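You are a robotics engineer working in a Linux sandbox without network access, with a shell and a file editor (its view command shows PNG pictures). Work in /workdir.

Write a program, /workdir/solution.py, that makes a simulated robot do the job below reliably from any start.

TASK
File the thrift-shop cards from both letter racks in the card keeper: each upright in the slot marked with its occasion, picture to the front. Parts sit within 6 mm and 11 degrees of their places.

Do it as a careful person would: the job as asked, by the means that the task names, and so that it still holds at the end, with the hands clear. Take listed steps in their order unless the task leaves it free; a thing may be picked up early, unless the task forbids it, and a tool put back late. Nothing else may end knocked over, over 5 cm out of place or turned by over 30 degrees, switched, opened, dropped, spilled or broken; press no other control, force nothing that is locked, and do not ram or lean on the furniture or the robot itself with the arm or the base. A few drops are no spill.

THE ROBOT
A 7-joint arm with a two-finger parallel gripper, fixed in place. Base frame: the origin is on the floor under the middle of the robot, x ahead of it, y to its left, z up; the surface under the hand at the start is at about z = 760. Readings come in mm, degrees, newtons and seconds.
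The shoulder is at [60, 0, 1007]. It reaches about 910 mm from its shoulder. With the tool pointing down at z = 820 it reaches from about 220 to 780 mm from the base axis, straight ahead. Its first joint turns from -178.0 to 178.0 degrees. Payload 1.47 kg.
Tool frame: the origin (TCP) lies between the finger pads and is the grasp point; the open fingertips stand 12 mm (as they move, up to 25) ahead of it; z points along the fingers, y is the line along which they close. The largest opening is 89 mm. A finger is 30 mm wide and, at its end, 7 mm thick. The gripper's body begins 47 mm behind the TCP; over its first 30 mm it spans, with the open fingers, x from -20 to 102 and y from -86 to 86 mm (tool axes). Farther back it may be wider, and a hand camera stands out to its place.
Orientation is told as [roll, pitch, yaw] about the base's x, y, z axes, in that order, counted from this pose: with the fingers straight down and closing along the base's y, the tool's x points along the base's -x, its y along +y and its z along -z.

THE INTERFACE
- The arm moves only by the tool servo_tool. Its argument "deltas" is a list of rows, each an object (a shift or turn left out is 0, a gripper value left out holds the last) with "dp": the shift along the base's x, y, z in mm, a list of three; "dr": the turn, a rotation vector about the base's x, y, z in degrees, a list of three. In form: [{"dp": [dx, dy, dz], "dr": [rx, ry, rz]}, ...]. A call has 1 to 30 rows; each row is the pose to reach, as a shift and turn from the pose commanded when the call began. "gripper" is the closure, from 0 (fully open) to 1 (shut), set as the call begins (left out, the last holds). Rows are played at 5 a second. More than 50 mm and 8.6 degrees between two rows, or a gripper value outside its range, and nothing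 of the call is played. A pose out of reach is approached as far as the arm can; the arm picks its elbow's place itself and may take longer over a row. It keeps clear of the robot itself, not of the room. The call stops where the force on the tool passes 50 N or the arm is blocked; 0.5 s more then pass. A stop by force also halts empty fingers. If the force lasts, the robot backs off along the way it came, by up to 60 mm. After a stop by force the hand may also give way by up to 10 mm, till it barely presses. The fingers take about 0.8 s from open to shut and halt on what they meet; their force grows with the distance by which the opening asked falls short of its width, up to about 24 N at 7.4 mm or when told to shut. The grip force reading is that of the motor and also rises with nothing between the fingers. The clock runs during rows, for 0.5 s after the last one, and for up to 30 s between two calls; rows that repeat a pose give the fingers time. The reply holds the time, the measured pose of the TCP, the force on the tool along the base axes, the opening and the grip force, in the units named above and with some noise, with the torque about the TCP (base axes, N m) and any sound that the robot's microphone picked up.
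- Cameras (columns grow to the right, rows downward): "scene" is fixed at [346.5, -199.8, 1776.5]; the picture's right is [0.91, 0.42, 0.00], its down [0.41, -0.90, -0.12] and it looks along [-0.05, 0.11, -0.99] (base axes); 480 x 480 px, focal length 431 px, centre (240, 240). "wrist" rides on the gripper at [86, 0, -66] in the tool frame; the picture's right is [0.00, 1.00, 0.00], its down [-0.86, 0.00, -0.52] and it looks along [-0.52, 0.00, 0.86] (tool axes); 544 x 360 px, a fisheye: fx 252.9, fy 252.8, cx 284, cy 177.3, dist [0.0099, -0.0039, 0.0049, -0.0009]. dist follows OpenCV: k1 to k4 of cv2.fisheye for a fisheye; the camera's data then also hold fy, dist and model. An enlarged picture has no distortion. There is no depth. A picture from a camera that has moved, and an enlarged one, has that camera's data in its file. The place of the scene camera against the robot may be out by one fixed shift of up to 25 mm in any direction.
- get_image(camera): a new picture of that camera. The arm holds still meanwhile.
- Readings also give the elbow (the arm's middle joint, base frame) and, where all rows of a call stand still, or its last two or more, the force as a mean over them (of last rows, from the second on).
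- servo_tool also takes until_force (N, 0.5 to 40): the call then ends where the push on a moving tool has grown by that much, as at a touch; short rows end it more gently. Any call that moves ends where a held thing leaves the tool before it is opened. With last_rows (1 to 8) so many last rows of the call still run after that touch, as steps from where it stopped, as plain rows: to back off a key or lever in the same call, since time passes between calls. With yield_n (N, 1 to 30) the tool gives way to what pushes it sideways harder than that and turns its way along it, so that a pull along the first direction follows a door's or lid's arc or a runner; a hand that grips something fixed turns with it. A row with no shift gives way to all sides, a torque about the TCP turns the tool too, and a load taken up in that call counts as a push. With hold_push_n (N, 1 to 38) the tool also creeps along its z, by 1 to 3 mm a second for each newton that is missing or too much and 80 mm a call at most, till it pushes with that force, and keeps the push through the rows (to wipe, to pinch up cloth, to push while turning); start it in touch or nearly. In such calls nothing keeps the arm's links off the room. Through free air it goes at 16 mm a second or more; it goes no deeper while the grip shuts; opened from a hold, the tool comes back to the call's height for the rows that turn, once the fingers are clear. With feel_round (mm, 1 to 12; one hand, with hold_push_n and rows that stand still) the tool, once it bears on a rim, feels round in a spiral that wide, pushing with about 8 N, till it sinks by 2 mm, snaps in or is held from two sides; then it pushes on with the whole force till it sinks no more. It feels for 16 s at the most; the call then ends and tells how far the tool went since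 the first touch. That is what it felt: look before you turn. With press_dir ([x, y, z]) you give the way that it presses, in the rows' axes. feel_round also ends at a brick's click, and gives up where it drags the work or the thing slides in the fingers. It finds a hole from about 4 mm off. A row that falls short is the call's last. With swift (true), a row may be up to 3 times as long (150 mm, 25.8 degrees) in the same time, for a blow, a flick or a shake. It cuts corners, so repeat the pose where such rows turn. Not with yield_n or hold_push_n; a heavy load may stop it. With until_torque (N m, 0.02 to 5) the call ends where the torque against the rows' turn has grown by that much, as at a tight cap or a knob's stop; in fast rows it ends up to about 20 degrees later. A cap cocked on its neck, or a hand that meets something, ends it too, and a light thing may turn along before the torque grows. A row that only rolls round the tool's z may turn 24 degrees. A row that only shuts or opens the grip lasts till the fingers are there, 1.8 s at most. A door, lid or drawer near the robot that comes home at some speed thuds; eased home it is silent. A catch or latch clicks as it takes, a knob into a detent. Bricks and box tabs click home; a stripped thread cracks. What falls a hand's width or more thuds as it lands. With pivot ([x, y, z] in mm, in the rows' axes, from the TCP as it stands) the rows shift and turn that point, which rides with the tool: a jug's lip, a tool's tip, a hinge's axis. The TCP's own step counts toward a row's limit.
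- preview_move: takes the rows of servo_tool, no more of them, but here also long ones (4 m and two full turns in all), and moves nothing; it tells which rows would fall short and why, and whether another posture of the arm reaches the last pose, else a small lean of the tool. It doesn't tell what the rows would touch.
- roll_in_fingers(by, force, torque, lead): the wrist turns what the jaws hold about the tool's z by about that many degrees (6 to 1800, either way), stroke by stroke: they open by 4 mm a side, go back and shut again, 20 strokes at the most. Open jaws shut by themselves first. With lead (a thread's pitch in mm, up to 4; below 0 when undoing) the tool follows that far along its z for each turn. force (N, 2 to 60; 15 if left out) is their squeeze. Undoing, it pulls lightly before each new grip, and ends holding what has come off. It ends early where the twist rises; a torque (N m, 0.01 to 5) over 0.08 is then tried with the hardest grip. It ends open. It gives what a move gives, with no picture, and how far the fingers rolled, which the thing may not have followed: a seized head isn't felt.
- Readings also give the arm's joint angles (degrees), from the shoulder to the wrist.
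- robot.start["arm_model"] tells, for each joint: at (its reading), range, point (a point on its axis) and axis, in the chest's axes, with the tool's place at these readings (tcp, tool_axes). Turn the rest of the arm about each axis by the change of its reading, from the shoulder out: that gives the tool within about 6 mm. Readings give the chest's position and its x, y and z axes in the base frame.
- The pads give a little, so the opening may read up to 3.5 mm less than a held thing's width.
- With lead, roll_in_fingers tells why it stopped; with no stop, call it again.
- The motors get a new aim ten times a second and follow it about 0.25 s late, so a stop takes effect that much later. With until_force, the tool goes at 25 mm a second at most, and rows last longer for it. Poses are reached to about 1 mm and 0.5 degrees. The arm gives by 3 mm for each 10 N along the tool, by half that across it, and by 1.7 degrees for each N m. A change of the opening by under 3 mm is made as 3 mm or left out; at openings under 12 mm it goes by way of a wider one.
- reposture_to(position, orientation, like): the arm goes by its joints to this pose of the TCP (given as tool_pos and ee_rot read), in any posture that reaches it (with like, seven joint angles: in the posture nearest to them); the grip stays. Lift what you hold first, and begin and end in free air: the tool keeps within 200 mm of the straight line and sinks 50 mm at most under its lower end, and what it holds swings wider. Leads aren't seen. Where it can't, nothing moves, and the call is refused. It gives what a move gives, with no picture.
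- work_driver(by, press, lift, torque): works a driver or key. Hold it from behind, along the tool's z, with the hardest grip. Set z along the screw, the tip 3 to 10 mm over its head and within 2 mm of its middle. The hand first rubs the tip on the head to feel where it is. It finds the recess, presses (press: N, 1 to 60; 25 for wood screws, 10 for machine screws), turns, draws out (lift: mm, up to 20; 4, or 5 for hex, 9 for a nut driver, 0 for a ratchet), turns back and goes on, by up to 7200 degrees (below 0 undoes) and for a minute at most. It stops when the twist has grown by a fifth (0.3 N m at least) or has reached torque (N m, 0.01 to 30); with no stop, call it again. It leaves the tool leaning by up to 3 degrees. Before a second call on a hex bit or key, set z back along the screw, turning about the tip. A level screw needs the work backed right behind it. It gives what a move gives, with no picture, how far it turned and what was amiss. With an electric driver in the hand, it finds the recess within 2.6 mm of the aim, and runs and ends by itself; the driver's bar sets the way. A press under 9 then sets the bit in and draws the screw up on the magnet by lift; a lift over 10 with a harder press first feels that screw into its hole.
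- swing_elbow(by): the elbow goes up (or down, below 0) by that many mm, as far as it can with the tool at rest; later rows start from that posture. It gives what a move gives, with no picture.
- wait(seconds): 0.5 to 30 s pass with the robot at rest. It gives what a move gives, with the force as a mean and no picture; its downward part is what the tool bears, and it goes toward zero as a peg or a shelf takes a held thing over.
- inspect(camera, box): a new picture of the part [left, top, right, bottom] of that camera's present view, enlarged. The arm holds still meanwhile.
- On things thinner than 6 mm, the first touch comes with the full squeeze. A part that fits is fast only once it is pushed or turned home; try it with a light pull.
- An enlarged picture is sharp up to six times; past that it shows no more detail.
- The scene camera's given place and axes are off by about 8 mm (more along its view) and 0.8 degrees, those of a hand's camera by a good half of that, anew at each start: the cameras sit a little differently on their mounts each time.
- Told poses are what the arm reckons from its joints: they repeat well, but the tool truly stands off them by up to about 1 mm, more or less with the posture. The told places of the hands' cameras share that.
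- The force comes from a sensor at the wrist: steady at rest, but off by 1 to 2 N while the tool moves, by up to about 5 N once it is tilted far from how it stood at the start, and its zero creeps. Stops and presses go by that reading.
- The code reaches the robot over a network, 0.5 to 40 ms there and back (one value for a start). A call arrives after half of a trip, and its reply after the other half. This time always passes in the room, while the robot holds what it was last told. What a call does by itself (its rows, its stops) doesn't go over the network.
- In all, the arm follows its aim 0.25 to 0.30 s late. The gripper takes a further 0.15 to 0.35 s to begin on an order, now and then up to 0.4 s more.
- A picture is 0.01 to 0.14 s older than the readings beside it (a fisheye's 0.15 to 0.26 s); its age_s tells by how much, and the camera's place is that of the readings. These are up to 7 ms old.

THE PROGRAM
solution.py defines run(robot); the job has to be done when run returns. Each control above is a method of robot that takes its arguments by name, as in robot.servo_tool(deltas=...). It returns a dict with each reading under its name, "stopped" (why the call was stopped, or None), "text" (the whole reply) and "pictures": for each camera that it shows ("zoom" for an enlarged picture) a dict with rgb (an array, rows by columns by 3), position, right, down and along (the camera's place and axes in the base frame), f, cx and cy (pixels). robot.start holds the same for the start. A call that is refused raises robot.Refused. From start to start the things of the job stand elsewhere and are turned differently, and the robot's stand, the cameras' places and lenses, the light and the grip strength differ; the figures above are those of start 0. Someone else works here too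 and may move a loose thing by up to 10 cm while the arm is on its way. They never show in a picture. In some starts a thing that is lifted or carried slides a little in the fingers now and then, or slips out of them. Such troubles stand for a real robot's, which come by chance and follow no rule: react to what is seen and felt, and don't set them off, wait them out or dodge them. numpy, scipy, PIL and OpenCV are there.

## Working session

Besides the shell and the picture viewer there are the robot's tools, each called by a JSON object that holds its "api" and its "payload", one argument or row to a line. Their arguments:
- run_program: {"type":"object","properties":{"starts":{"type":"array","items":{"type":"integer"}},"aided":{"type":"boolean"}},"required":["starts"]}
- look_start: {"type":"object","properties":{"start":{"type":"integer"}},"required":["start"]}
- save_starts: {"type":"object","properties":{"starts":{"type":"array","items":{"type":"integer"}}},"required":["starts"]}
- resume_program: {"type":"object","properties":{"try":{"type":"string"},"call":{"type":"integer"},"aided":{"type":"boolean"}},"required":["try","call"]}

Start 0 reads:
time: 0.0
tool_pos: [370.0, -260.3, 1104.2]
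ee_rot: [0.0, 0.0, 0.0]
ft_force: [0.0, 0.0, 0.0]
moment: [0.0, 0.0, 0.0]
opening: 89.0
gripper_force: 0.1
joint angles: [-35.7, -13.9, -3.7, 109.0, -0.9, 84.9, 140.9]
elbow: [42.0, 9.0, 1304.0]
chest position: [-0.1, -0.1, 1007.0]
chest axes: [[1.0, 0.0, 0.0], [0.0, 1.0, 0.0], [0.0, 0.0, 1.0]]
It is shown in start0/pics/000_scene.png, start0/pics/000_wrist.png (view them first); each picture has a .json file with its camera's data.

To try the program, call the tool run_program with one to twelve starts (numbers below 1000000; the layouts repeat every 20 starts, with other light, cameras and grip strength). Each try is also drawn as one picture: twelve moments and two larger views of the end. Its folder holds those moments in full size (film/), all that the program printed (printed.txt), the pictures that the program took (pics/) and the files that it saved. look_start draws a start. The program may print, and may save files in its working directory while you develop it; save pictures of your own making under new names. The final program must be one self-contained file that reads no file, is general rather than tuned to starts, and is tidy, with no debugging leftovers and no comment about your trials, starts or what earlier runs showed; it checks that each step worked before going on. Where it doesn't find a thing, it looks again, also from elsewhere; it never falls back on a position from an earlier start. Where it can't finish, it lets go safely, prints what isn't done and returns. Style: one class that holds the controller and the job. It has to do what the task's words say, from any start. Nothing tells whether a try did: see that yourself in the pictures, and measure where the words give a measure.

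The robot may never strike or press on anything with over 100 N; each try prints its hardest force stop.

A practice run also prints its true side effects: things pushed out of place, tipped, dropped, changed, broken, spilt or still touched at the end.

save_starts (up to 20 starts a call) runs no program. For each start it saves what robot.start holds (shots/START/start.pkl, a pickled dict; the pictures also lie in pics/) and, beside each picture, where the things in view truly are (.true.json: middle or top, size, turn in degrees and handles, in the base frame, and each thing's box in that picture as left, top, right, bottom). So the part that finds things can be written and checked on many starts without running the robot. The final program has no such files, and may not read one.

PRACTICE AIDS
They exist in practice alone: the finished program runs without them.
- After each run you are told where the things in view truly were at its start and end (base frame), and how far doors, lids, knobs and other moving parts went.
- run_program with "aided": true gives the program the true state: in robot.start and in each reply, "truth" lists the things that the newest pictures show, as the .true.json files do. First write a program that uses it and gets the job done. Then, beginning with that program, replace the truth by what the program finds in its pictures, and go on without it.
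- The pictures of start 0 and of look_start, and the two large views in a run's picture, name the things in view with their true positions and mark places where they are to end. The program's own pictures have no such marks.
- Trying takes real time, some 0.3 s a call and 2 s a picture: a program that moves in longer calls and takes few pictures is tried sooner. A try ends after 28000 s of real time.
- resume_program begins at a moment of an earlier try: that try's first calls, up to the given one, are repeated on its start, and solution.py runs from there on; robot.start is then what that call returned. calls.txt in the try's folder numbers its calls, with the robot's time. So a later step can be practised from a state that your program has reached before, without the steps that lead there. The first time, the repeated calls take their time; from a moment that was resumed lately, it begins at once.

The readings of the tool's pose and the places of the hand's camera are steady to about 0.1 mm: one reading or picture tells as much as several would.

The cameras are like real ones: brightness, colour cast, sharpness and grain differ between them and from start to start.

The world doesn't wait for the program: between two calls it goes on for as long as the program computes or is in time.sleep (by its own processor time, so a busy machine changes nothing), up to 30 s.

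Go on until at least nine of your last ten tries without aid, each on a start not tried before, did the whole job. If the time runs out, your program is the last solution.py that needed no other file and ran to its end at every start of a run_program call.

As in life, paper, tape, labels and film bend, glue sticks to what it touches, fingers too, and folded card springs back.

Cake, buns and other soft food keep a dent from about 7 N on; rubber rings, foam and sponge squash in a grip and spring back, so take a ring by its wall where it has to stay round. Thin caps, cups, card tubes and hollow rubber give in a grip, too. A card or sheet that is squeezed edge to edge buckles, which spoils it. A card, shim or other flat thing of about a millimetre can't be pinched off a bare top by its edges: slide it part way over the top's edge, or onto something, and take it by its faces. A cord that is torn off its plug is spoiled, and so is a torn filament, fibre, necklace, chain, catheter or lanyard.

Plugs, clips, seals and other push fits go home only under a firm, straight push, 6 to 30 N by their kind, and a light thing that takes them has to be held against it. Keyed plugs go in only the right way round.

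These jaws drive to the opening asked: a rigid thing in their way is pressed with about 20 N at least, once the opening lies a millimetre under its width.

```bash
cd /workdir; ls -laR . | head -50; cat start0/pics/*.json; nproc; python3 -c "import cv2, numpy, scipy; print(cv2.__version__, numpy.__version__, scipy.__version__)"
```

```text
.:
total 16
drwxr-xr-x  4 agent agent 4096 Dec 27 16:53 .
drwxr-xr-x 22 root  root  4096 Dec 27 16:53 ..
drwxr-xr-x  2 agent agent 4096 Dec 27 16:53 pics
drwxr-xr-x  3 agent agent 4096 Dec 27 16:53 start0

./pics:
total 8
drwxr-xr-x 2 agent agent 4096 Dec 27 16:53 .
drwxr-xr-x 4 agent agent 4096 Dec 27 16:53 ..

./start0:
total 12
drwxr-xr-x 3 agent agent 4096 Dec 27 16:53 .
drwxr-xr-x 4 agent agent 4096 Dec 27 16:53 ..
drwxr-xr-x 2 agent agent 4096 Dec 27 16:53 pics

./start0/pics:
total 744
drwxr-xr-x 2 agent agent   4096 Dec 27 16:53 .
drwxr-xr-x 3 agent agent   4096 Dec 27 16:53 ..
-rw-r--r-- 1 agent agent    196 Jan  1  1970 000_scene.json
-rw-r--r-- 1 agent agent 424751 Jan  1  1970 000_scene.png
-rw-r--r-- 1 agent agent    269 Jan  1  1970 000_wrist.json
-rw-r--r-- 1 agent agent 316068 Jan  1  1970 000_wrist.png
{"position": [346.5, -199.8, 1776.5], "right": [0.9084, 0.4182, 0.0], "down": [0.4149, -0.9013, -0.1248], "along": [-0.0522, 0.1134, -0.9922], "f": 430.6, "cx": 240.0, "cy": 240.0, "age_s": 0.107}{"position": [282.9, -260.0, 1171.2], "right": [0.0005, 1.0, -0.0005], "down": [0.856, -0.0002, 0.517], "along": [0.517, -0.0007, -0.856], "f": 252.9, "cx": 284.0, "cy": 177.3, "fy": 252.8, "dist": [0.0099, -0.0039, 0.0049, -0.0009], "model": "fisheye", "age_s": 0.184}2
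4.12.0 2.3.5 1.16.1
```

View /workdir/start0/pics/000_scene.png

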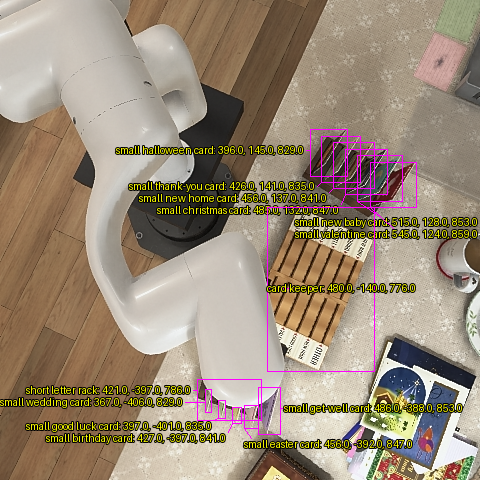

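View /workdir/start0/pics/000_wrist.png

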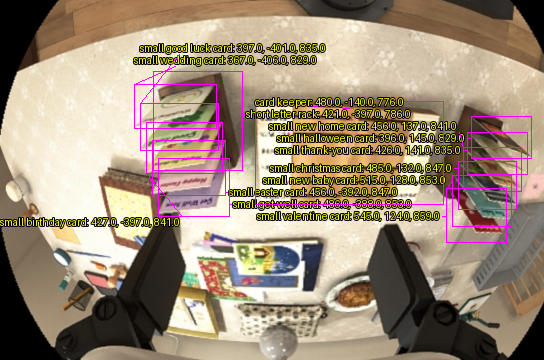

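{"api": "save_starts", "payload": {
  "starts": [0,1,2,3,4,5,6,7,8,9,10,11,12,13,14,15,16,17,18,19]
}}

```text
shots/0: start.pkl, pics/000_scene.true.json, pics/000_wrist.true.json
shots/1: start.pkl, pics/000_scene.true.json, pics/000_wrist.true.json
shots/2: start.pkl, pics/000_scene.true.json, pics/000_wrist.true.json
shots/3: start.pkl, pics/000_scene.true.json, pics/000_wrist.true.json
shots/4: start.pkl, pics/000_scene.true.json, pics/000_wrist.true.json
shots/5: start.pkl, pics/000_scene.true.json, pics/000_wrist.true.json
shots/6: start.pkl, pics/000_scene.true.json, pics/000_wrist.true.json
shots/7: start.pkl, pics/000_scene.true.json, pics/000_wrist.true.json
shots/8: start.pkl, pics/000_scene.true.json, pics/000_wrist.true.json
shots/9: start.pkl, pics/000_scene.true.json, pics/000_wrist.true.json
shots/10: start.pkl, pics/000_scene.true.json, pics/000_wrist.true.json
shots/11: start.pkl, pics/000_scene.true.json, pics/000_wrist.true.json
shots/12: start.pkl, pics/000_scene.true.json, pics/000_wrist.true.json
shots/13: start.pkl, pics/000_scene.true.json, pics/000_wrist.true.json
shots/14: start.pkl, pics/000_scene.true.json, pics/000_wrist.true.json
shots/15: start.pkl, pics/000_scene.true.json, pics/000_wrist.true.json
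shots/16: start.pkl, pics/000_scene.true.json, pics/000_wrist.true.json
shots/17: start.pkl, pics/000_scene.true.json, pics/000_wrist.true.json
shots/18: start.pkl, pics/000_scene.true.json, pics/000_wrist.true.json
shots/19: start.pkl, pics/000_scene.true.json, pics/000_wrist.true.json
```

{"api": "look_start", "payload": {
  "start": 1
}}

```text
time: 0.0
tool_pos: [341.4, -345.8, 1106.8]
ee_rot: [0.0, 0.0, 0.1]
ft_force: [0.0, 0.0, 0.0]
moment: [0.0, 0.0, 0.0]
opening: 89.0
gripper_force: 0.2
joint angles: [-48.9, -5.9, -1.8, 100.5, -0.2, 85.4, 129.2]
elbow: [72.9, -18.1, 1304.0]
chest position: [-0.1, -0.1, 1007.0]
chest axes: [[1.0, 0.0, 0.0], [0.0, 1.0, 0.0], [0.0, 0.0, 1.0]]
pictures: runs/002_start1/pics/000_scene.png, runs/002_start1/pics/000_wrist.png
```

```bash
cd /workdir; cat shots/0/pics/000_wrist.true.json; echo; cat shots/0/pics/000_scene.true.json | head -c 1500; python3 -c "
import pickle
d=pickle.load(open('shots/0/start.pkl','rb'))
for k,v in d.items():
    if k!='pictures': print(k,v)
print({k:{a:(b if a!='rgb' else b.shape) for a,b in v.items()} for k,v in d['pictures'].items()})
"; ls shots/0/pics
```

```text
{"time_s": 0.0, "things": [{"name": "small halloween card", "centre": [396.0, 145.0, 829.0], "size": [89.0, 1.0, 127.0], "yaw": -98.0, "tilt": 6, "foot_top_z": [766.0, 892.0], "box": [471, 116, 531, 158]}, {"name": "small thank-you card", "centre": [426.0, 141.0, 835.0], "size": [89.0, 1.0, 127.0], "yaw": -98.0, "tilt": 6, "foot_top_z": [772.0, 898.0], "box": [467, 132, 527, 174]}, {"name": "small new home card", "centre": [456.0, 137.0, 841.0], "size": [89.0, 1.0, 127.0], "yaw": -98.0, "tilt": 6, "foot_top_z": [778.0, 904.0], "box": [463, 147, 521, 191]}, {"name": "small christmas card", "centre": [485.0, 132.0, 847.0], "size": [89.0, 1.0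, 127.0], "yaw": -98.0, "tilt": 6, "foot_top_z": [784.0, 910.0], "box": [458, 161, 516, 209]}, {"name": "small new baby card", "centre": [515.0, 128.0, 853.0], "size": [89.0, 1.0, 127.0], "yaw": -98.0, "tilt": 6, "foot_top_z": [790.0, 916.0], "box": [452, 175, 511, 226]}, {"name": "small valentine card", "centre": [545.0, 124.0, 859.0], "size": [89.0, 1.0, 127.0], "yaw": -98.0, "tilt": 6, "foot_top_z": [796.0, 922.0], "box": [446, 188, 506, 242]}, {"name": "small wedding card", "centre": [367.0, -406.0, 829.0], "size": [89.0, 1.0, 127.0], "yaw": -81.0, "tilt": 6, "foot_top_z": [766.0, 892.0], "box": [134, 84, 216, 128]}, {"name": "small good luck card", "centre": [397.0, -401.0, 835.0], "size": [89.0, 1.0, 127.0], "yaw": -81.0, "tilt": 6, "foot_top_z": [772.0, 898.0], "box": [140, 103, 218, 150]}, {"name": "small birthday card", "centre": [427.0, -397.0, 841.0], "size": [89.0, 1.0, 127.0], "yaw": -81.0, "tilt": 6, "foot_top_z": [778.0, 904.0], "box": [146, 122, 222, 173]}, {"name": "small easter card", "centre": [456.0, -392.0, 847.0], "size": [89.0, 1.0, 127.0], "yaw": -81.0, "tilt": 6, "foot_top_z": [784.0, 910.0], "box": [152, 140, 225, 195]}, {"name": "small get-well card", "centre": [486.0, -388.0, 853.0], "size": [89.0, 1.0, 127.0], "yaw": -81.0, "tilt": 6, "foot_top_z": [790.0, 916.0], "box": [158, 158, 229, 216]}, {"name": "short letter rack", "centre": [421.0, -397.0, 786.0], "size": [107.0, 152.0, 52.0], "yaw": -81.0, "tilt": 0, "foot_top_z": [760.0, 812.0], "box": [153, 71, 242, 170]}, {"name": "card keeper", "centre": [480.0, -140.0, 776.0], "size": [316.0, 186.0, 33.0], "yaw": -90.0, "tilt": 0, "foot_top_z": [760.0, 793.0], "box": [255, 101, 443, 204]}]}
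{"time_s": 0.0, "things": [{"name": "small halloween card", "centre": [396.0, 145.0, 829.0], "size": [89.0, 1.0, 127.0], "yaw": -98.0, "tilt": 6, "foot_top_z": [766.0, 892.0], "box": [310, 129, 347, 176]}, {"name": "small thank-you card", "centre": [426.0, 141.0, 835.0], "size": [89.0, 1.0, 127.0], "yaw": -98.0, "tilt": 6, "foot_top_z": [772.0, 898.0], "box": [321, 136, 360, 182]}, {"name": "small new home card", "centre": [456.0, 137.0, 841.0], "size": [89.0, 1.0, 127.0], "yaw": -98.0, "tilt": 6, "foot_top_z": [778.0, 904.0], "box": [333, 142, 374, 188]}, {"name": "small christmas card", "centre": [485.0, 132.0, 847.0], "size": [89.0, 1.0, 127.0], "yaw": -98.0, "tilt": 6, "foot_top_z": [784.0, 910.0], "box": [345, 149, 387, 194]}, {"name": "small new baby card", "centre": [515.0, 128.0, 853.0], "size": [89.0, 1.0, 127.0], "yaw": -98.0, "tilt": 6, "foot_top_z": [790.0, 916.0], "box": [357, 155, 402, 201]}, {"name": "small valentine card", "centre": [545.0, 124.0, 859.0], "size": [89.0, 1.0, 127.0], "yaw": -98.0, "tilt": 6, "foot_top_z": [796.0, 922.0], "box": [370, 162, 416, 207]}, {"name": "small wedding card", "centre": [367.0, -406.0, 829.0], "size": [89.0, 1.0, 127.0], "yaw": -81.0, "tilt": 6, "foot_top_z": [766.0, 892.0], "box": [205, 389, 211, 412]}, {"name": "small good luck card", "centre": [397.0, -401.0, 835.0], "size": [89.0, 1.0, 127.0], "yaw": -81.0, "tilt": 6, "foot_top_z": [772.0, 898.0], "box": [218, 400, 225, 418]}, {"name": "small birthday card", "centre": [stopped None
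text time: 0.0
tool_pos: [370.0, -260.3, 1104.2]
ee_rot: [0.0, 0.0, 0.0]
ft_force: [0.0, 0.0, 0.0]
moment: [0.0, 0.0, 0.0]
opening: 89.0
gripper_force: 0.1
joint angles: [-35.7, -13.9, -3.7, 109.0, -0.9, 84.9, 140.9]
elbow: [42.0, 9.0, 1304.0]
chest position: [-0.1, -0.1, 1007.0]
chest axes: [[1.0, 0.0, 0.0], [0.0, 1.0, 0.0], [0.0, 0.0, 1.0]]
time 0.0
tool_pos [370.0, -260.3, 1104.2]
ee_rot [0.0, 0.0, 0.0]
ft_force [0.0, 0.0, 0.0]
moment [0.0, 0.0, 0.0]
opening 89.0
gripper_force 0.1
joint angles [-35.7, -13.9, -3.7, 109.0, -0.9, 84.9, 140.9]
elbow [42.0, 9.0, 1304.0]
chest position [-0.1, -0.1, 1007.0]
chest axes [[1.0, 0.0, 0.0], [0.0, 1.0, 0.0], [0.0, 0.0, 1.0]]
arm_model {'at': [-35.65, -13.94, -3.72, 108.97, -0.92, 84.91, 140.85], 'range': [[-175.0, 175.0], [-116.0, 118.0], [-175.0, 175.0], [-3.0, 181.0], [-175.0, 175.0], [-95.0, 178.0], [-175.0, 175.0]], 'point': [[60.0, 0.0, 0.0], [60.0, 0.0, 0.0], [2.7, 41.1, 284.4], [42.0, 8.7, 297.0], [311.0, -212.1, 344.0], [311.0, -212.1, 344.0], [369.9, -260.1, 247.0]], 'axis': [[0.0, 0.0, 1.0], [0.5829, 0.8125, 0.0], [-0.1957, 0.1404, 0.9706], [0.6328, 0.7742, 0.0156], [0.7721, -0.6293, -0.0881], [0.6318, 0.7752, -0.0003], [0.0002, -0.0006, -1.0]], 'slides': [False, False, False, False, False, False, False], 'tcp': [369.9, -260.2, 97.2], 'tool_axes': [[-1.0, 0.0006, -0.0002], [0.0006, 1.0, -0.0006], [0.0002, -0.0006, -1.0]]}
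{'scene': {'position': array([ 346.5, -199.8, 1776.5]), 'right': array([0.9084, 0.4182, 0.    ]), 'down': array([ 0.4149, -0.9013, -0.1248]), 'along': array([-0.0522,  0.1134, -0.9922]), 'f': 430.6, 'cx': 240.0, 'cy': 240.0, 'age_s': 0.107, 'rgb': (480, 480, 3)}, 'wrist': {'position': array([ 282.9, -260. , 1171.2]), 'right': array([ 5.e-04,  1.e+00, -5.e-04]), 'down': array([ 8.56e-01, -2.00e-04,  5.17e-01]), 'along': array([ 5.17e-01, -7.00e-04, -8.56e-01]), 'f': 252.9, 'cx': 284.0, 'cy': 177.3, 'fy': 252.8, 'dist': array([ 0.0099, -0.0039,  0.0049, -0.0009]), 'model': 'fisheye', 'age_s': 0.184, 'rgb': (360, 544, 3)}}
000_scene.json
000_scene.png
000_scene.true.json
000_wrist.json
000_wrist.png
000_wrist.true.json
```

View /workdir/runs/002_start1/pics/000_scene.png

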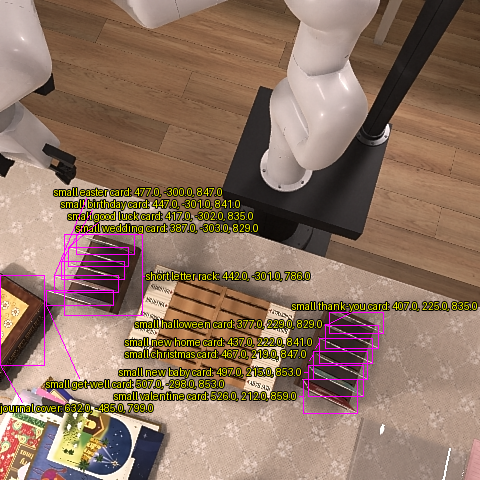

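View /workdir/runs/002_start1/pics/000_wrist.png

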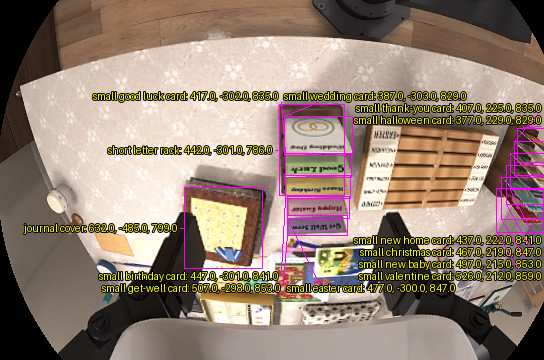

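```bash
cd /workdir; cat > summ.py <<'E'
import json,pickle,numpy as np,cv2
ims=[];ims2=[]
for s in range(20):
    d=pickle.load(open(f'shots/{s}/start.pkl','rb'))
    th={}
    for c in ('scene','wrist'):
        for t in json.load(open(f'shots/{s}/pics/000_{c}.true.json'))['things']:
            th[t['name']]=t
    print('==',s,d['tool_pos'],d['ee_rot'],d['chest position'],d['pictures']['scene']['position'],d['pictures']['wrist']['f'], d['pictures']['wrist']['position']-np.array(d['tool_pos']))
    for n,t in th.items():
        print('   ',n,t['centre'],t['size'],t['yaw'],t.get('tilt'),{k:v for k,v in t.items() if k not in('name','centre','size','yaw','tilt','box','foot_top_z')})
    ims.append(d['pictures']['scene']['rgb']);ims2.append(d['pictures']['wrist']['rgb'])
for k in range(2):
    cv2.imwrite(f'pics/scenes{k}.png',np.vstack([np.hstack(ims[k*10+i*4:k*10+i*4+4]+[ims[0]*0]*0) if i<2 else np.hstack(ims[k*10+8:k*10+10]+[ims[0]*0]*2) for i in range(3)])[...,::-1])
cv2.imwrite('pics/wrists.png',np.vstack([np.hstack(ims2[i*4:i*4+4]) for i in range(5)])[...,::-1])
E
python3 summ.py > summ.txt; head -70 summ.txt; grep -E "==|keeper|rack" summ.txt
```

```text
== 0 [370.0, -260.3, 1104.2] [0.0, 0.0, 0.0] [-0.1, -0.1, 1007.0] [ 346.5 -199.8 1776.5] 252.9 [-87.1   0.3  67. ]
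    small halloween card [396.0, 145.0, 829.0] [89.0, 1.0, 127.0] -98.0 6 {}
    small thank-you card [426.0, 141.0, 835.0] [89.0, 1.0, 127.0] -98.0 6 {}
    small new home card [456.0, 137.0, 841.0] [89.0, 1.0, 127.0] -98.0 6 {}
    small christmas card [485.0, 132.0, 847.0] [89.0, 1.0, 127.0] -98.0 6 {}
    small new baby card [515.0, 128.0, 853.0] [89.0, 1.0, 127.0] -98.0 6 {}
    small valentine card [545.0, 124.0, 859.0] [89.0, 1.0, 127.0] -98.0 6 {}
    small wedding card [367.0, -406.0, 829.0] [89.0, 1.0, 127.0] -81.0 6 {}
    small good luck card [397.0, -401.0, 835.0] [89.0, 1.0, 127.0] -81.0 6 {}
    small birthday card [427.0, -397.0, 841.0] [89.0, 1.0, 127.0] -81.0 6 {}
    small easter card [456.0, -392.0, 847.0] [89.0, 1.0, 127.0] -81.0 6 {}
    small get-well card [486.0, -388.0, 853.0] [89.0, 1.0, 127.0] -81.0 6 {}
    short letter rack [421.0, -397.0, 786.0] [107.0, 152.0, 52.0] -81.0 0 {}
    card keeper [480.0, -140.0, 776.0] [316.0, 186.0, 33.0] -90.0 0 {}
== 1 [341.4, -345.8, 1106.8] [0.0, 0.0, 0.1] [-0.1, -0.1, 1007.0] [ 511.    25.9 1731.4] 252.9 [-86.9   0.2  67. ]
    small halloween card [377.0, 229.0, 829.0] [89.0, 1.0, 127.0] -96.0 6 {}
    small thank-you card [407.0, 225.0, 835.0] [89.0, 1.0, 127.0] -96.0 6 {}
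    small new home card [437.0, 222.0, 841.0] [89.0, 1.0, 127.0] -96.0 6 {}
    small christmas card [467.0, 219.0, 847.0] [89.0, 1.0, 127.0] -96.0 6 {}
    small new baby card [497.0, 215.0, 853.0] [89.0, 1.0, 127.0] -96.0 6 {}
    small valentine card [526.0, 212.0, 859.0] [89.0, 1.0, 127.0] -96.0 6 {}
    small wedding card [387.0, -303.0, 829.0] [89.0, 1.0, 127.0] -88.0 6 {}
    small good luck card [417.0, -302.0, 835.0] [89.0, 1.0, 127.0] -88.0 6 {}
    small birthday card [447.0, -301.0, 841.0] [89.0, 1.0, 127.0] -88.0 6 {}
    small easter card [477.0, -300.0, 847.0] [89.0, 1.0, 127.0] -88.0 6 {}
    small get-well card [507.0, -298.0, 853.0] [89.0, 1.0, 127.0] -88.0 6 {}
    short letter rack [442.0, -301.0, 786.0] [107.0, 152.0, 52.0] -88.0 0 {}
== 0 [370.0, -260.3, 1104.2] [0.0, 0.0, 0.0] [-0.1, -0.1, 1007.0] [ 346.5 -199.8 1776.5] 252.9 [-87.1   0.3  67. ]
    short letter rack [421.0, -397.0, 786.0] [107.0, 152.0, 52.0] -81.0 0 {}
    card keeper [480.0, -140.0, 776.0] [316.0, 186.0, 33.0] -90.0 0 {}
== 1 [341.4, -345.8, 1106.8] [0.0, 0.0, 0.1] [-0.1, -0.1, 1007.0] [ 511.    25.9 1731.4] 252.9 [-86.9   0.2  67. ]
    short letter rack [442.0, -301.0, 786.0] [107.0, 152.0, 52.0] -88.0 0 {}Traceback (most recent call last):
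  File "/workdir/summ.py", line 11, in <module>
    print('   ',n,t['centre'],t['size'],t['yaw'],t.get('tilt'),{k:v for k,v in t.items() if k not in('name','centre','size','yaw','tilt','box','foot_top_z')})
                              ~^^^^^^^^
KeyError: 'size'
```

View /workdir/pics/wrists.png

```text
The path /workdir/pics/wrists.png does not exist. Please provide a valid path.
```

```bash
cd /workdir; sed -i "s/t\['size'\],t\['yaw'\]/t.get('size'),t.get('yaw')/" summ.py; python3 summ.py > summ.txt; grep -vE "small" summ.txt; sed -n 28,90p summ.txt
```

```text
== 0 [370.0, -260.3, 1104.2] [0.0, 0.0, 0.0] [-0.1, -0.1, 1007.0] [ 346.5 -199.8 1776.5] 252.9 [-87.1   0.3  67. ]
    short letter rack [421.0, -397.0, 786.0] [107.0, 152.0, 52.0] -81.0 0 {}
    card keeper [480.0, -140.0, 776.0] [316.0, 186.0, 33.0] -90.0 0 {}
== 1 [341.4, -345.8, 1106.8] [0.0, 0.0, 0.1] [-0.1, -0.1, 1007.0] [ 511.    25.9 1731.4] 252.9 [-86.9   0.2  67. ]
    short letter rack [442.0, -301.0, 786.0] [107.0, 152.0, 52.0] -88.0 0 {}
    journal cover [632.0, -485.0, 799.0] None None None {'handles': [[612.0, -556.0, 799.0]], 'moves': 'turns', 'axis': [-0.98, 0.21, 0.0], 'pivot': [642.0, -413.0, 799.0], 'now': -0.0, 'shut_open': [0.0, 192.0]}
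== 2 [87.0, 377.7, 1095.3] [0.0, 0.0, 0.0] [0.1, -0.1, 1007.0] [ 591.3  354.3 1722.4] 252.9 [-86.2   0.6  67.3]
    long letter rack [259.0, 632.0, 789.0] [107.0, 182.0, 58.0] -56.0 0 {}
== 3 [377.4, 267.7, 1068.0] [0.0, 0.0, 0.0] [-0.0, -0.0, 1006.9] [ 739.3  -53.8 2037.9] 252.9 [-86.9   0.6  67.3]
    long letter rack [421.0, 285.0, 789.0] [107.0, 182.0, 58.0] -77.0 0 {}
    card keeper [480.0, 10.0, 776.0] [316.0, 186.0, 33.0] -90.0 0 {}
== 4 [420.5, 186.1, 1014.9] [0.0, 0.0, 0.1] [-0.0, -0.1, 1007.0] [ 521.7  265.  1695.5] 252.9 [-86.2   0.2  67.3]
    long letter rack [425.0, 311.0, 789.0] [107.0, 182.0, 58.0] -87.0 0 {}
    card keeper [480.0, 60.0, 776.0] [316.0, 186.0, 33.0] -90.0 0 {}
    white coffee mug [772.0, 245.0, 820.0] [126.0, 87.0, 112.0] -83.0 0 {'handles': [[779.0, 189.0, 830.0]]}
    red coaster [775.0, 264.0, 762.0] [102.0, 102.0, 4.0] -90.0 0 {}
== 5 [389.1, 40.0, 1046.6] [0.0, 0.2, 0.3] [-0.2, -0.1, 1007.0] [ 435.7  140.9 1715.7] 252.9 [-86.   -0.4  67.6]
    card keeper [430.0, -40.0, 776.0] [316.0, 186.0, 33.0] -90.0 0 {}
    long letter rack [424.0, 208.0, 789.0] [107.0, 182.0, 58.0] -94.0 0 {}
    white coffee mug [722.0, 145.0, 820.0] [126.0, 87.0, 112.0] -83.0 0 {'handles': [[729.0, 89.0, 830.0]]}
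    short letter rack [408.0, -306.0, 786.0] [107.0, 152.0, 52.0] -94.0 0 {}
== 6 [475.0, -141.1, 1023.5] [0.0, 0.0, -0.2] [-0.1, -0.2, 1007.0] [ 249.1  -36.7 1761.9] 252.9 [-86.9   0.7  67.1]
    card keeper [480.0, -90.0, 776.0] [316.0, 186.0, 33.0] -90.0 0 {}
    short letter rack [425.0, -364.0, 786.0] [107.0, 152.0, 52.0] -90.0 0 {}
    front leaf of the bethlehem card [762.0, -239.0, 772.0] None None None {'handles': [[813.0, -238.0, 772.0]], 'moves': 'turns', 'axis': [0.02, -1.0, 0.0], 'pivot': [703.0, -240.0, 771.0], 'now': -0.0, 'shut_open': [0.0, 180.0]}
    long letter rack [475.0, 177.0, 789.0] [107.0, 182.0, 58.0] -98.0 0 {}
    front leaf of the gold-bordered star card [785.0, -182.0, 768.0] None None None {'handles': [[788.0, -237.0, 768.0]], 'moves': 'turns', 'axis': [-1.0, -0.05, 0.0], 'pivot': [782.0, -118.0, 768.0], 'now': -0.0, 'shut_open': [0.0, 180.0]}
== 7 [151.8, 357.4, 1050.7] [0.1, -0.1, 0.1] [-0.0, 0.0, 1007.0] [ 290.4  474.6 1738.1] 252.9 [-86.3  -1.1  66.9]
    long letter rack [138.0, 532.0, 789.0] [107.0, 182.0, 58.0] -45.0 0 {}
    card keeper [368.0, 382.0, 776.0] [316.0, 186.0, 33.0] -45.0 0 {}
== 8 [406.6, 345.7, 1046.3] [-0.1, 0.0, 0.0] [-0.0, 0.0, 1007.1] [ 5.2660e+02 -1.6000e+00  1.7528e+03] 252.9 [-86.5  -0.4  67.1]
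    long letter rack [429.0, 268.0, 789.0] [107.0, 182.0, 58.0] -100.0 0 {}
    clear plastic bag [701.0, 466.0, 762.0] None None None {'corners': [[847.0, 361.0, 761.0], [847.0, 571.0, 761.0], [548.0, 571.0, 760.0], [548.0, 361.0, 760.0]], 'top_z': 773.0}
    card keeper [480.0, 10.0, 776.0] [316.0, 186.0, 33.0] -90.0 0 {}
    pink journaling card [562.0, 645.0, 760.0] [127.0, 89.0, 0.0] -93.0 0 {}
== 9 [438.4, -147.6, 1061.9] [0.0, 0.0, 0.0] [0.2, -0.0, 1007.1] [ 336.7 -264.4 2096.9] 252.9 [-86.4  -0.7  67.4]
    short letter rack [417.0, -200.0, 786.0] [107.0, 152.0, 52.0] -82.0 0 {}
    card keeper [480.0, 60.0, 776.0] [316.0, 186.0, 33.0] -90.0 0 {}
    journal cover [632.0, -385.0, 799.0] None None None {'handles': [[612.0, -456.0, 799.0]], 'moves': 'turns', 'axis': [-0.98, 0.21, 0.0], 'pivot': [642.0, -313.0, 799.0], 'now': -0.0, 'shut_open': [0.0, 192.0]}
    brown junk journal [638.0, -392.0, 779.0] [175.0, 230.0, 38.0] -102.0 0 {}
    front leaf of the bethlehem card [762.0, -89.0, 772.0] None None None {'handles': [[813.0, -88.0, 772.0]], 'moves': 'turns', 'axis': [0.02, -1.0, 0.0], 'pivot': [703.0, -90.0, 771.0], 'now': -0.0, 'shut_open': [0.0, 180.0]}
== 10 [297.2, 428.0, 1042.6] [0.0, 0.0, 0.0] [-0.0, 0.0, 1007.0] [ 471.7  432.6 1752.4] 252.9 [-87.1  -0.3  67.2]
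    card keeper [438.0, 453.0, 776.0] [316.0, 186.0, 33.0] -45.0 0 {}
    long letter rack [198.0, 630.0, 789.0] [107.0, 182.0, 58.0] -39.0 0 {}
    short letter rack [580.0, 225.0, 786.0] [107.0, 152.0, 52.0] -43.0 0 {}
== 11 [396.5, 236.7, 1067.1] [-0.1, 0.0, 0.3] [-0.0, -0.2, 1007.1] [ 369.4  301.9 1755.1] 252.9 [-85.9  -0.3  66.9]
    card keeper [403.0, 346.0, 776.0] [316.0, 186.0, 33.0] -45.0 0 {}
    short letter rack [552.0, 100.0, 786.0] [107.0, 152.0, 52.0] -45.0 0 {}
    long letter rack [190.0, 502.0, 789.0] [107.0, 182.0, 58.0] -65.0 0 {}
== 12 [433.8, 88.1, 1119.3] [0.1, -0.1, -0.2] [0.1, 0.1, 1007.0] [ 235.8  302.4 1745.8] 252.9 [-86.9   0.3  66.9]
    short letter rack [661.0, 161.0, 786.0] [107.0, 152.0, 52.0] -50.0 0 {}
== 13 [390.9, 22.1, 1102.6] [0.1, 0.0, -0.1] [0.0, -0.1, 1006.9] [  67.6  367.5 1745.1] 252.9 [-86.2   0.3  66.8]
    short letter rack [552.0, 123.0, 786.0] [107.0, 152.0, 52.0] -51.0 0 {}
== 14 [379.3, 96.9, 1124.3] [0.0, -0.1, 0.1] [-0.1, -0.0, 1007.1] [ 587.8 -168.8 2108.1] 252.9 [-86.1  -0.2  67. ]
    long letter rack [449.0, 132.0, 789.0] [107.0, 182.0, 58.0] -96.0 0 {}
    card keeper [480.0, -140.0, 776.0] [316.0, 186.0, 33.0] -90.0 0 {}
== 15 [399.9, -234.6, 1088.8] [-0.2, -0.1, 0.1] [-0.3, 0.0, 1006.9] [ 353.2  155.7 1770.5] 252.9 [-85.9   0.5  66.9]
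    short letter rack [419.0, -247.0, 786.0] [107.0, 152.0, 52.0] -87.0 0 {}
    journal cover [582.0, -435.0, 799.0] None None None {'handles': [[562.0, -506.0, 799.0]], 'moves': 'turns', 'axis': [-0.98, 0.21, 0.0], 'pivot': [592.0, -363.0, 799.0], 'now': -0.0, 'shut_open': [0.0, 192.0]}
    card keeper [430.0, 10.0, 776.0] [316.0, 186.0, 33.0] -90.0 0 {}
    brown junk journal [588.0, -442.0, 779.0] [175.0, 230.0, 38.0] -102.0 0 {}
== 16 [376.6, 106.7, 1095.1] [-0.1, 0.1, 0.0] [0.0, 0.1, 1007.0] [ 558.   443.3 1721.6] 252.9 [-87.1  -0.5  67.2]
    short letter rack [605.0, 257.0, 786.0] [107.0, 152.0, 52.0] -45.0 0 {}
== 17 [429.7, 317.4, 1054.8] [0.0, 0.0, 0.0] [-0.1, 0.1, 1006.8] [ 460.7  477.5 1744.3] 252.9 [-85.7  -0.3  67.3]
    card keeper [509.0, 311.0, 776.0] [316.0, 186.0, 33.0] -45.0 0 {}
    long letter rack [275.0, 493.0, 789.0] [107.0, 182.0, 58.0] -51.0 0 {}
    short letter rack [674.0, 100.0, 786.0] [107.0, 152.0, 52.0] -45.0 0 {}
    white coffee mug [585.0, 649.0, 820.0] [126.0, 87.0, 112.0] -38.0 0 {'handles': [[629.0, 614.0, 830.0]]}
== 18 [265.8, 437.5, 1050.2] [-0.1, 0.0, 0.0] [0.1, 0.1, 1007.0] [ 261.5  500.7 1734.6] 252.9 [-85.7  -0.3  67.2]
    card keeper [368.0, 382.0, 776.0] [316.0, 186.0, 33.0] -45.0 0 {}
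    long letter rack [168.0, 566.0, 789.0] [107.0, 182.0, 58.0] -40.0 0 {}
    white coffee mug [443.0, 720.0, 820.0] [126.0, 87.0, 112.0] -38.0 0 {'handles': [[487.0, 685.0, 830.0]]}
    red coaster [431.0, 735.0, 762.0] [102.0, 102.0, 4.0] -45.0 0 {}
== 19 [452.4, 263.9, 1116.7] [0.0, 0.0, 0.0] [0.1, -0.0, 1007.2] [ 460.   307.5 1765.8] 252.9 [-85.9   0.2  67. ]
    short letter rack [602.0, 255.0, 786.0] [107.0, 152.0, 52.0] -45.0 0 {}
    card keeper [438.0, 453.0, 776.0] [316.0, 186.0, 33.0] -45.0 0 {}
    journal cover [632.0, -485.0, 799.0] None None None {'handles': [[612.0, -556.0, 799.0]], 'moves': 'turns', 'axis': [-0.98, 0.21, 0.0], 'pivot': [642.0, -413.0, 799.0], 'now': -0.0, 'shut_open': [0.0, 192.0]}
== 2 [87.0, 377.7, 1095.3] [0.0, 0.0, 0.0] [0.1, -0.1, 1007.0] [ 591.3  354.3 1722.4] 252.9 [-86.2   0.6  67.3]
    small halloween card [201.0, 593.0, 829.0] [89.0, 1.0, 127.0] -56.0 6 {}
    small thank-you card [226.0, 610.0, 835.0] [89.0, 1.0, 127.0] -56.0 6 {}
    small new home card [251.0, 627.0, 841.0] [89.0, 1.0, 127.0] -56.0 6 {}
    small christmas card [276.0, 644.0, 847.0] [89.0, 1.0, 127.0] -56.0 6 {}
    small new baby card [301.0, 660.0, 853.0] [89.0, 1.0, 127.0] -56.0 6 {}
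    small valentine card [326.0, 677.0, 859.0] [89.0, 1.0, 127.0] -56.0 6 {}
    small wedding card [548.0, 179.0, 829.0] [89.0, 1.0, 127.0] -35.0 6 {}
    small good luck card [565.0, 204.0, 835.0] [89.0, 1.0, 127.0] -35.0 6 {}
    small birthday card [583.0, 228.0, 841.0] [89.0, 1.0, 127.0] -35.0 6 {}
    small easter card [600.0, 253.0, 847.0] [89.0, 1.0, 127.0] -35.0 6 {}
    small get-well card [617.0, 277.0, 853.0] [89.0, 1.0, 127.0] -35.0 6 {}
    long letter rack [259.0, 632.0, 789.0] [107.0, 182.0, 58.0] -56.0 0 {}
== 3 [377.4, 267.7, 1068.0] [0.0, 0.0, 0.0] [-0.0, -0.0, 1006.9] [ 739.3  -53.8 2037.9] 252.9 [-86.9   0.6  67.3]
    small halloween card [353.0, 269.0, 829.0] [89.0, 1.0, 127.0] -77.0 6 {}
    small thank-you card [383.0, 276.0, 835.0] [89.0, 1.0, 127.0] -77.0 6 {}
    small new home card [412.0, 283.0, 841.0] [89.0, 1.0, 127.0] -77.0 6 {}
    small christmas card [441.0, 290.0, 847.0] [89.0, 1.0, 127.0] -77.0 6 {}
    small new baby card [470.0, 296.0, 853.0] [89.0, 1.0, 127.0] -77.0 6 {}
    small valentine card [500.0, 303.0, 859.0] [89.0, 1.0, 127.0] -77.0 6 {}
    small wedding card [355.0, -256.0, 829.0] [89.0, 1.0, 127.0] -97.0 6 {}
    small good luck card [385.0, -260.0, 835.0] [89.0, 1.0, 127.0] -97.0 6 {}
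    small birthday card [415.0, -263.0, 841.0] [89.0, 1.0, 127.0] -97.0 6 {}
    small easter card [444.0, -267.0, 847.0] [89.0, 1.0, 127.0] -97.0 6 {}
    small get-well card [474.0, -271.0, 853.0] [89.0, 1.0, 127.0] -97.0 6 {}
    long letter rack [421.0, 285.0, 789.0] [107.0, 182.0, 58.0] -77.0 0 {}
    card keeper [480.0, 10.0, 776.0] [316.0, 186.0, 33.0] -90.0 0 {}
== 4 [420.5, 186.1, 1014.9] [0.0, 0.0, 0.1] [-0.0, -0.1, 1007.0] [ 521.7  265.  1695.5] 252.9 [-86.2   0.2  67.3]
    small halloween card [356.0, 308.0, 829.0] [89.0, 1.0, 127.0] -87.0 6 {}
    small thank-you card [386.0, 309.0, 835.0] [89.0, 1.0, 127.0] -87.0 6 {}
    small new home card [416.0, 311.0, 841.0] [89.0, 1.0, 127.0] -87.0 6 {}
    small christmas card [446.0, 312.0, 847.0] [89.0, 1.0, 127.0] -87.0 6 {}
    small new baby card [476.0, 314.0, 853.0] [89.0, 1.0, 127.0] -87.0 6 {}
    small valentine card [506.0, 315.0, 859.0] [89.0, 1.0, 127.0] -87.0 6 {}
    small wedding card [376.0, -209.0, 829.0] [89.0, 1.0, 127.0] -85.0 6 {}
    small good luck card [406.0, -206.0, 835.0] [89.0, 1.0, 127.0] -85.0 6 {}
    small birthday card [436.0, -203.0, 841.0] [89.0, 1.0, 127.0] -85.0 6 {}
    small easter card [466.0, -201.0, 847.0] [89.0, 1.0, 127.0] -85.0 6 {}
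    small get-well card [496.0, -198.0, 853.0] [89.0, 1.0, 127.0] -85.0 6 {}
    long letter rack [425.0, 311.0, 789.0] [107.0, 182.0, 58.0] -87.0 0 {}
    card keeper [480.0, 60.0, 776.0] [316.0, 186.0, 33.0] -90.0 0 {}
    white coffee mug [772.0, 245.0, 820.0] [126.0, 87.0, 112.0] -83.0 0 {'handles': [[779.0, 189.0, 830.0]]}
    red coaster [775.0, 264.0, 762.0] [102.0, 102.0, 4.0] -90.0 0 {}
== 5 [389.1, 40.0, 1046.6] [0.0, 0.2, 0.3] [-0.2, -0.1, 1007.0] [ 435.7  140.9 1715.7] 252.9 [-86.   -0.4  67.6]
    small halloween card [355.0, 212.0, 829.0] [89.0, 1.0, 127.0] -94.0 6 {}
    small thank-you card [385.0, 210.0, 835.0] [89.0, 1.0, 127.0] -94.0 6 {}
    small new home card [415.0, 209.0, 841.0] [89.0, 1.0, 127.0] -94.0 6 {}
    small christmas card [445.0, 207.0, 847.0] [89.0, 1.0, 127.0] -94.0 6 {}
    small new baby card [475.0, 205.0, 853.0] [89.0, 1.0, 127.0] -94.0 6 {}
    small valentine card [505.0, 203.0, 859.0] [89.0, 1.0, 127.0] -94.0 6 {}
    small wedding card [354.0, -302.0, 829.0] [89.0, 1.0, 127.0] -94.0 6 {}
    small good luck card [383.0, -304.0, 835.0] [89.0, 1.0, 127.0] -94.0 6 {}
    small birthday card [413.0, -306.0, 841.0] [89.0, 1.0, 127.0] -94.0 6 {}
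    small easter card [443.0, -308.0, 847.0] [89.0, 1.0, 127.0] -94.0 6 {}
    small get-well card [473.0, -310.0, 853.0] [89.0, 1.0, 127.0] -94.0 6 {}
    card keeper [430.0, -40.0, 776.0] [316.0, 186.0, 33.0] -90.0 0 {}
    long letter rack [424.0, 208.0, 789.0] [107.0, 182.0, 58.0] -94.0 0 {}
    white coffee mug [722.0, 145.0, 820.0] [126.0, 87.0, 112.0] -83.0 0 {'handles': [[729.0, 89.0, 830.0]]}
    short letter rack [408.0, -306.0, 786.0] [107.0, 152.0, 52.0] -94.0 0 {}
== 6 [475.0, -141.1, 1023.5] [0.0, 0.0, -0.2] [-0.1, -0.2, 1007.0] [ 249.1  -36.7 1761.9] 252.9 [-86.9   0.7  67.1]
    small halloween card [406.0, 187.0, 829.0] [89.0, 1.0, 127.0] -98.0 6 {}
    small thank-you card [436.0, 182.0, 835.0] [89.0, 1.0, 127.0] -98.0 6 {}
```

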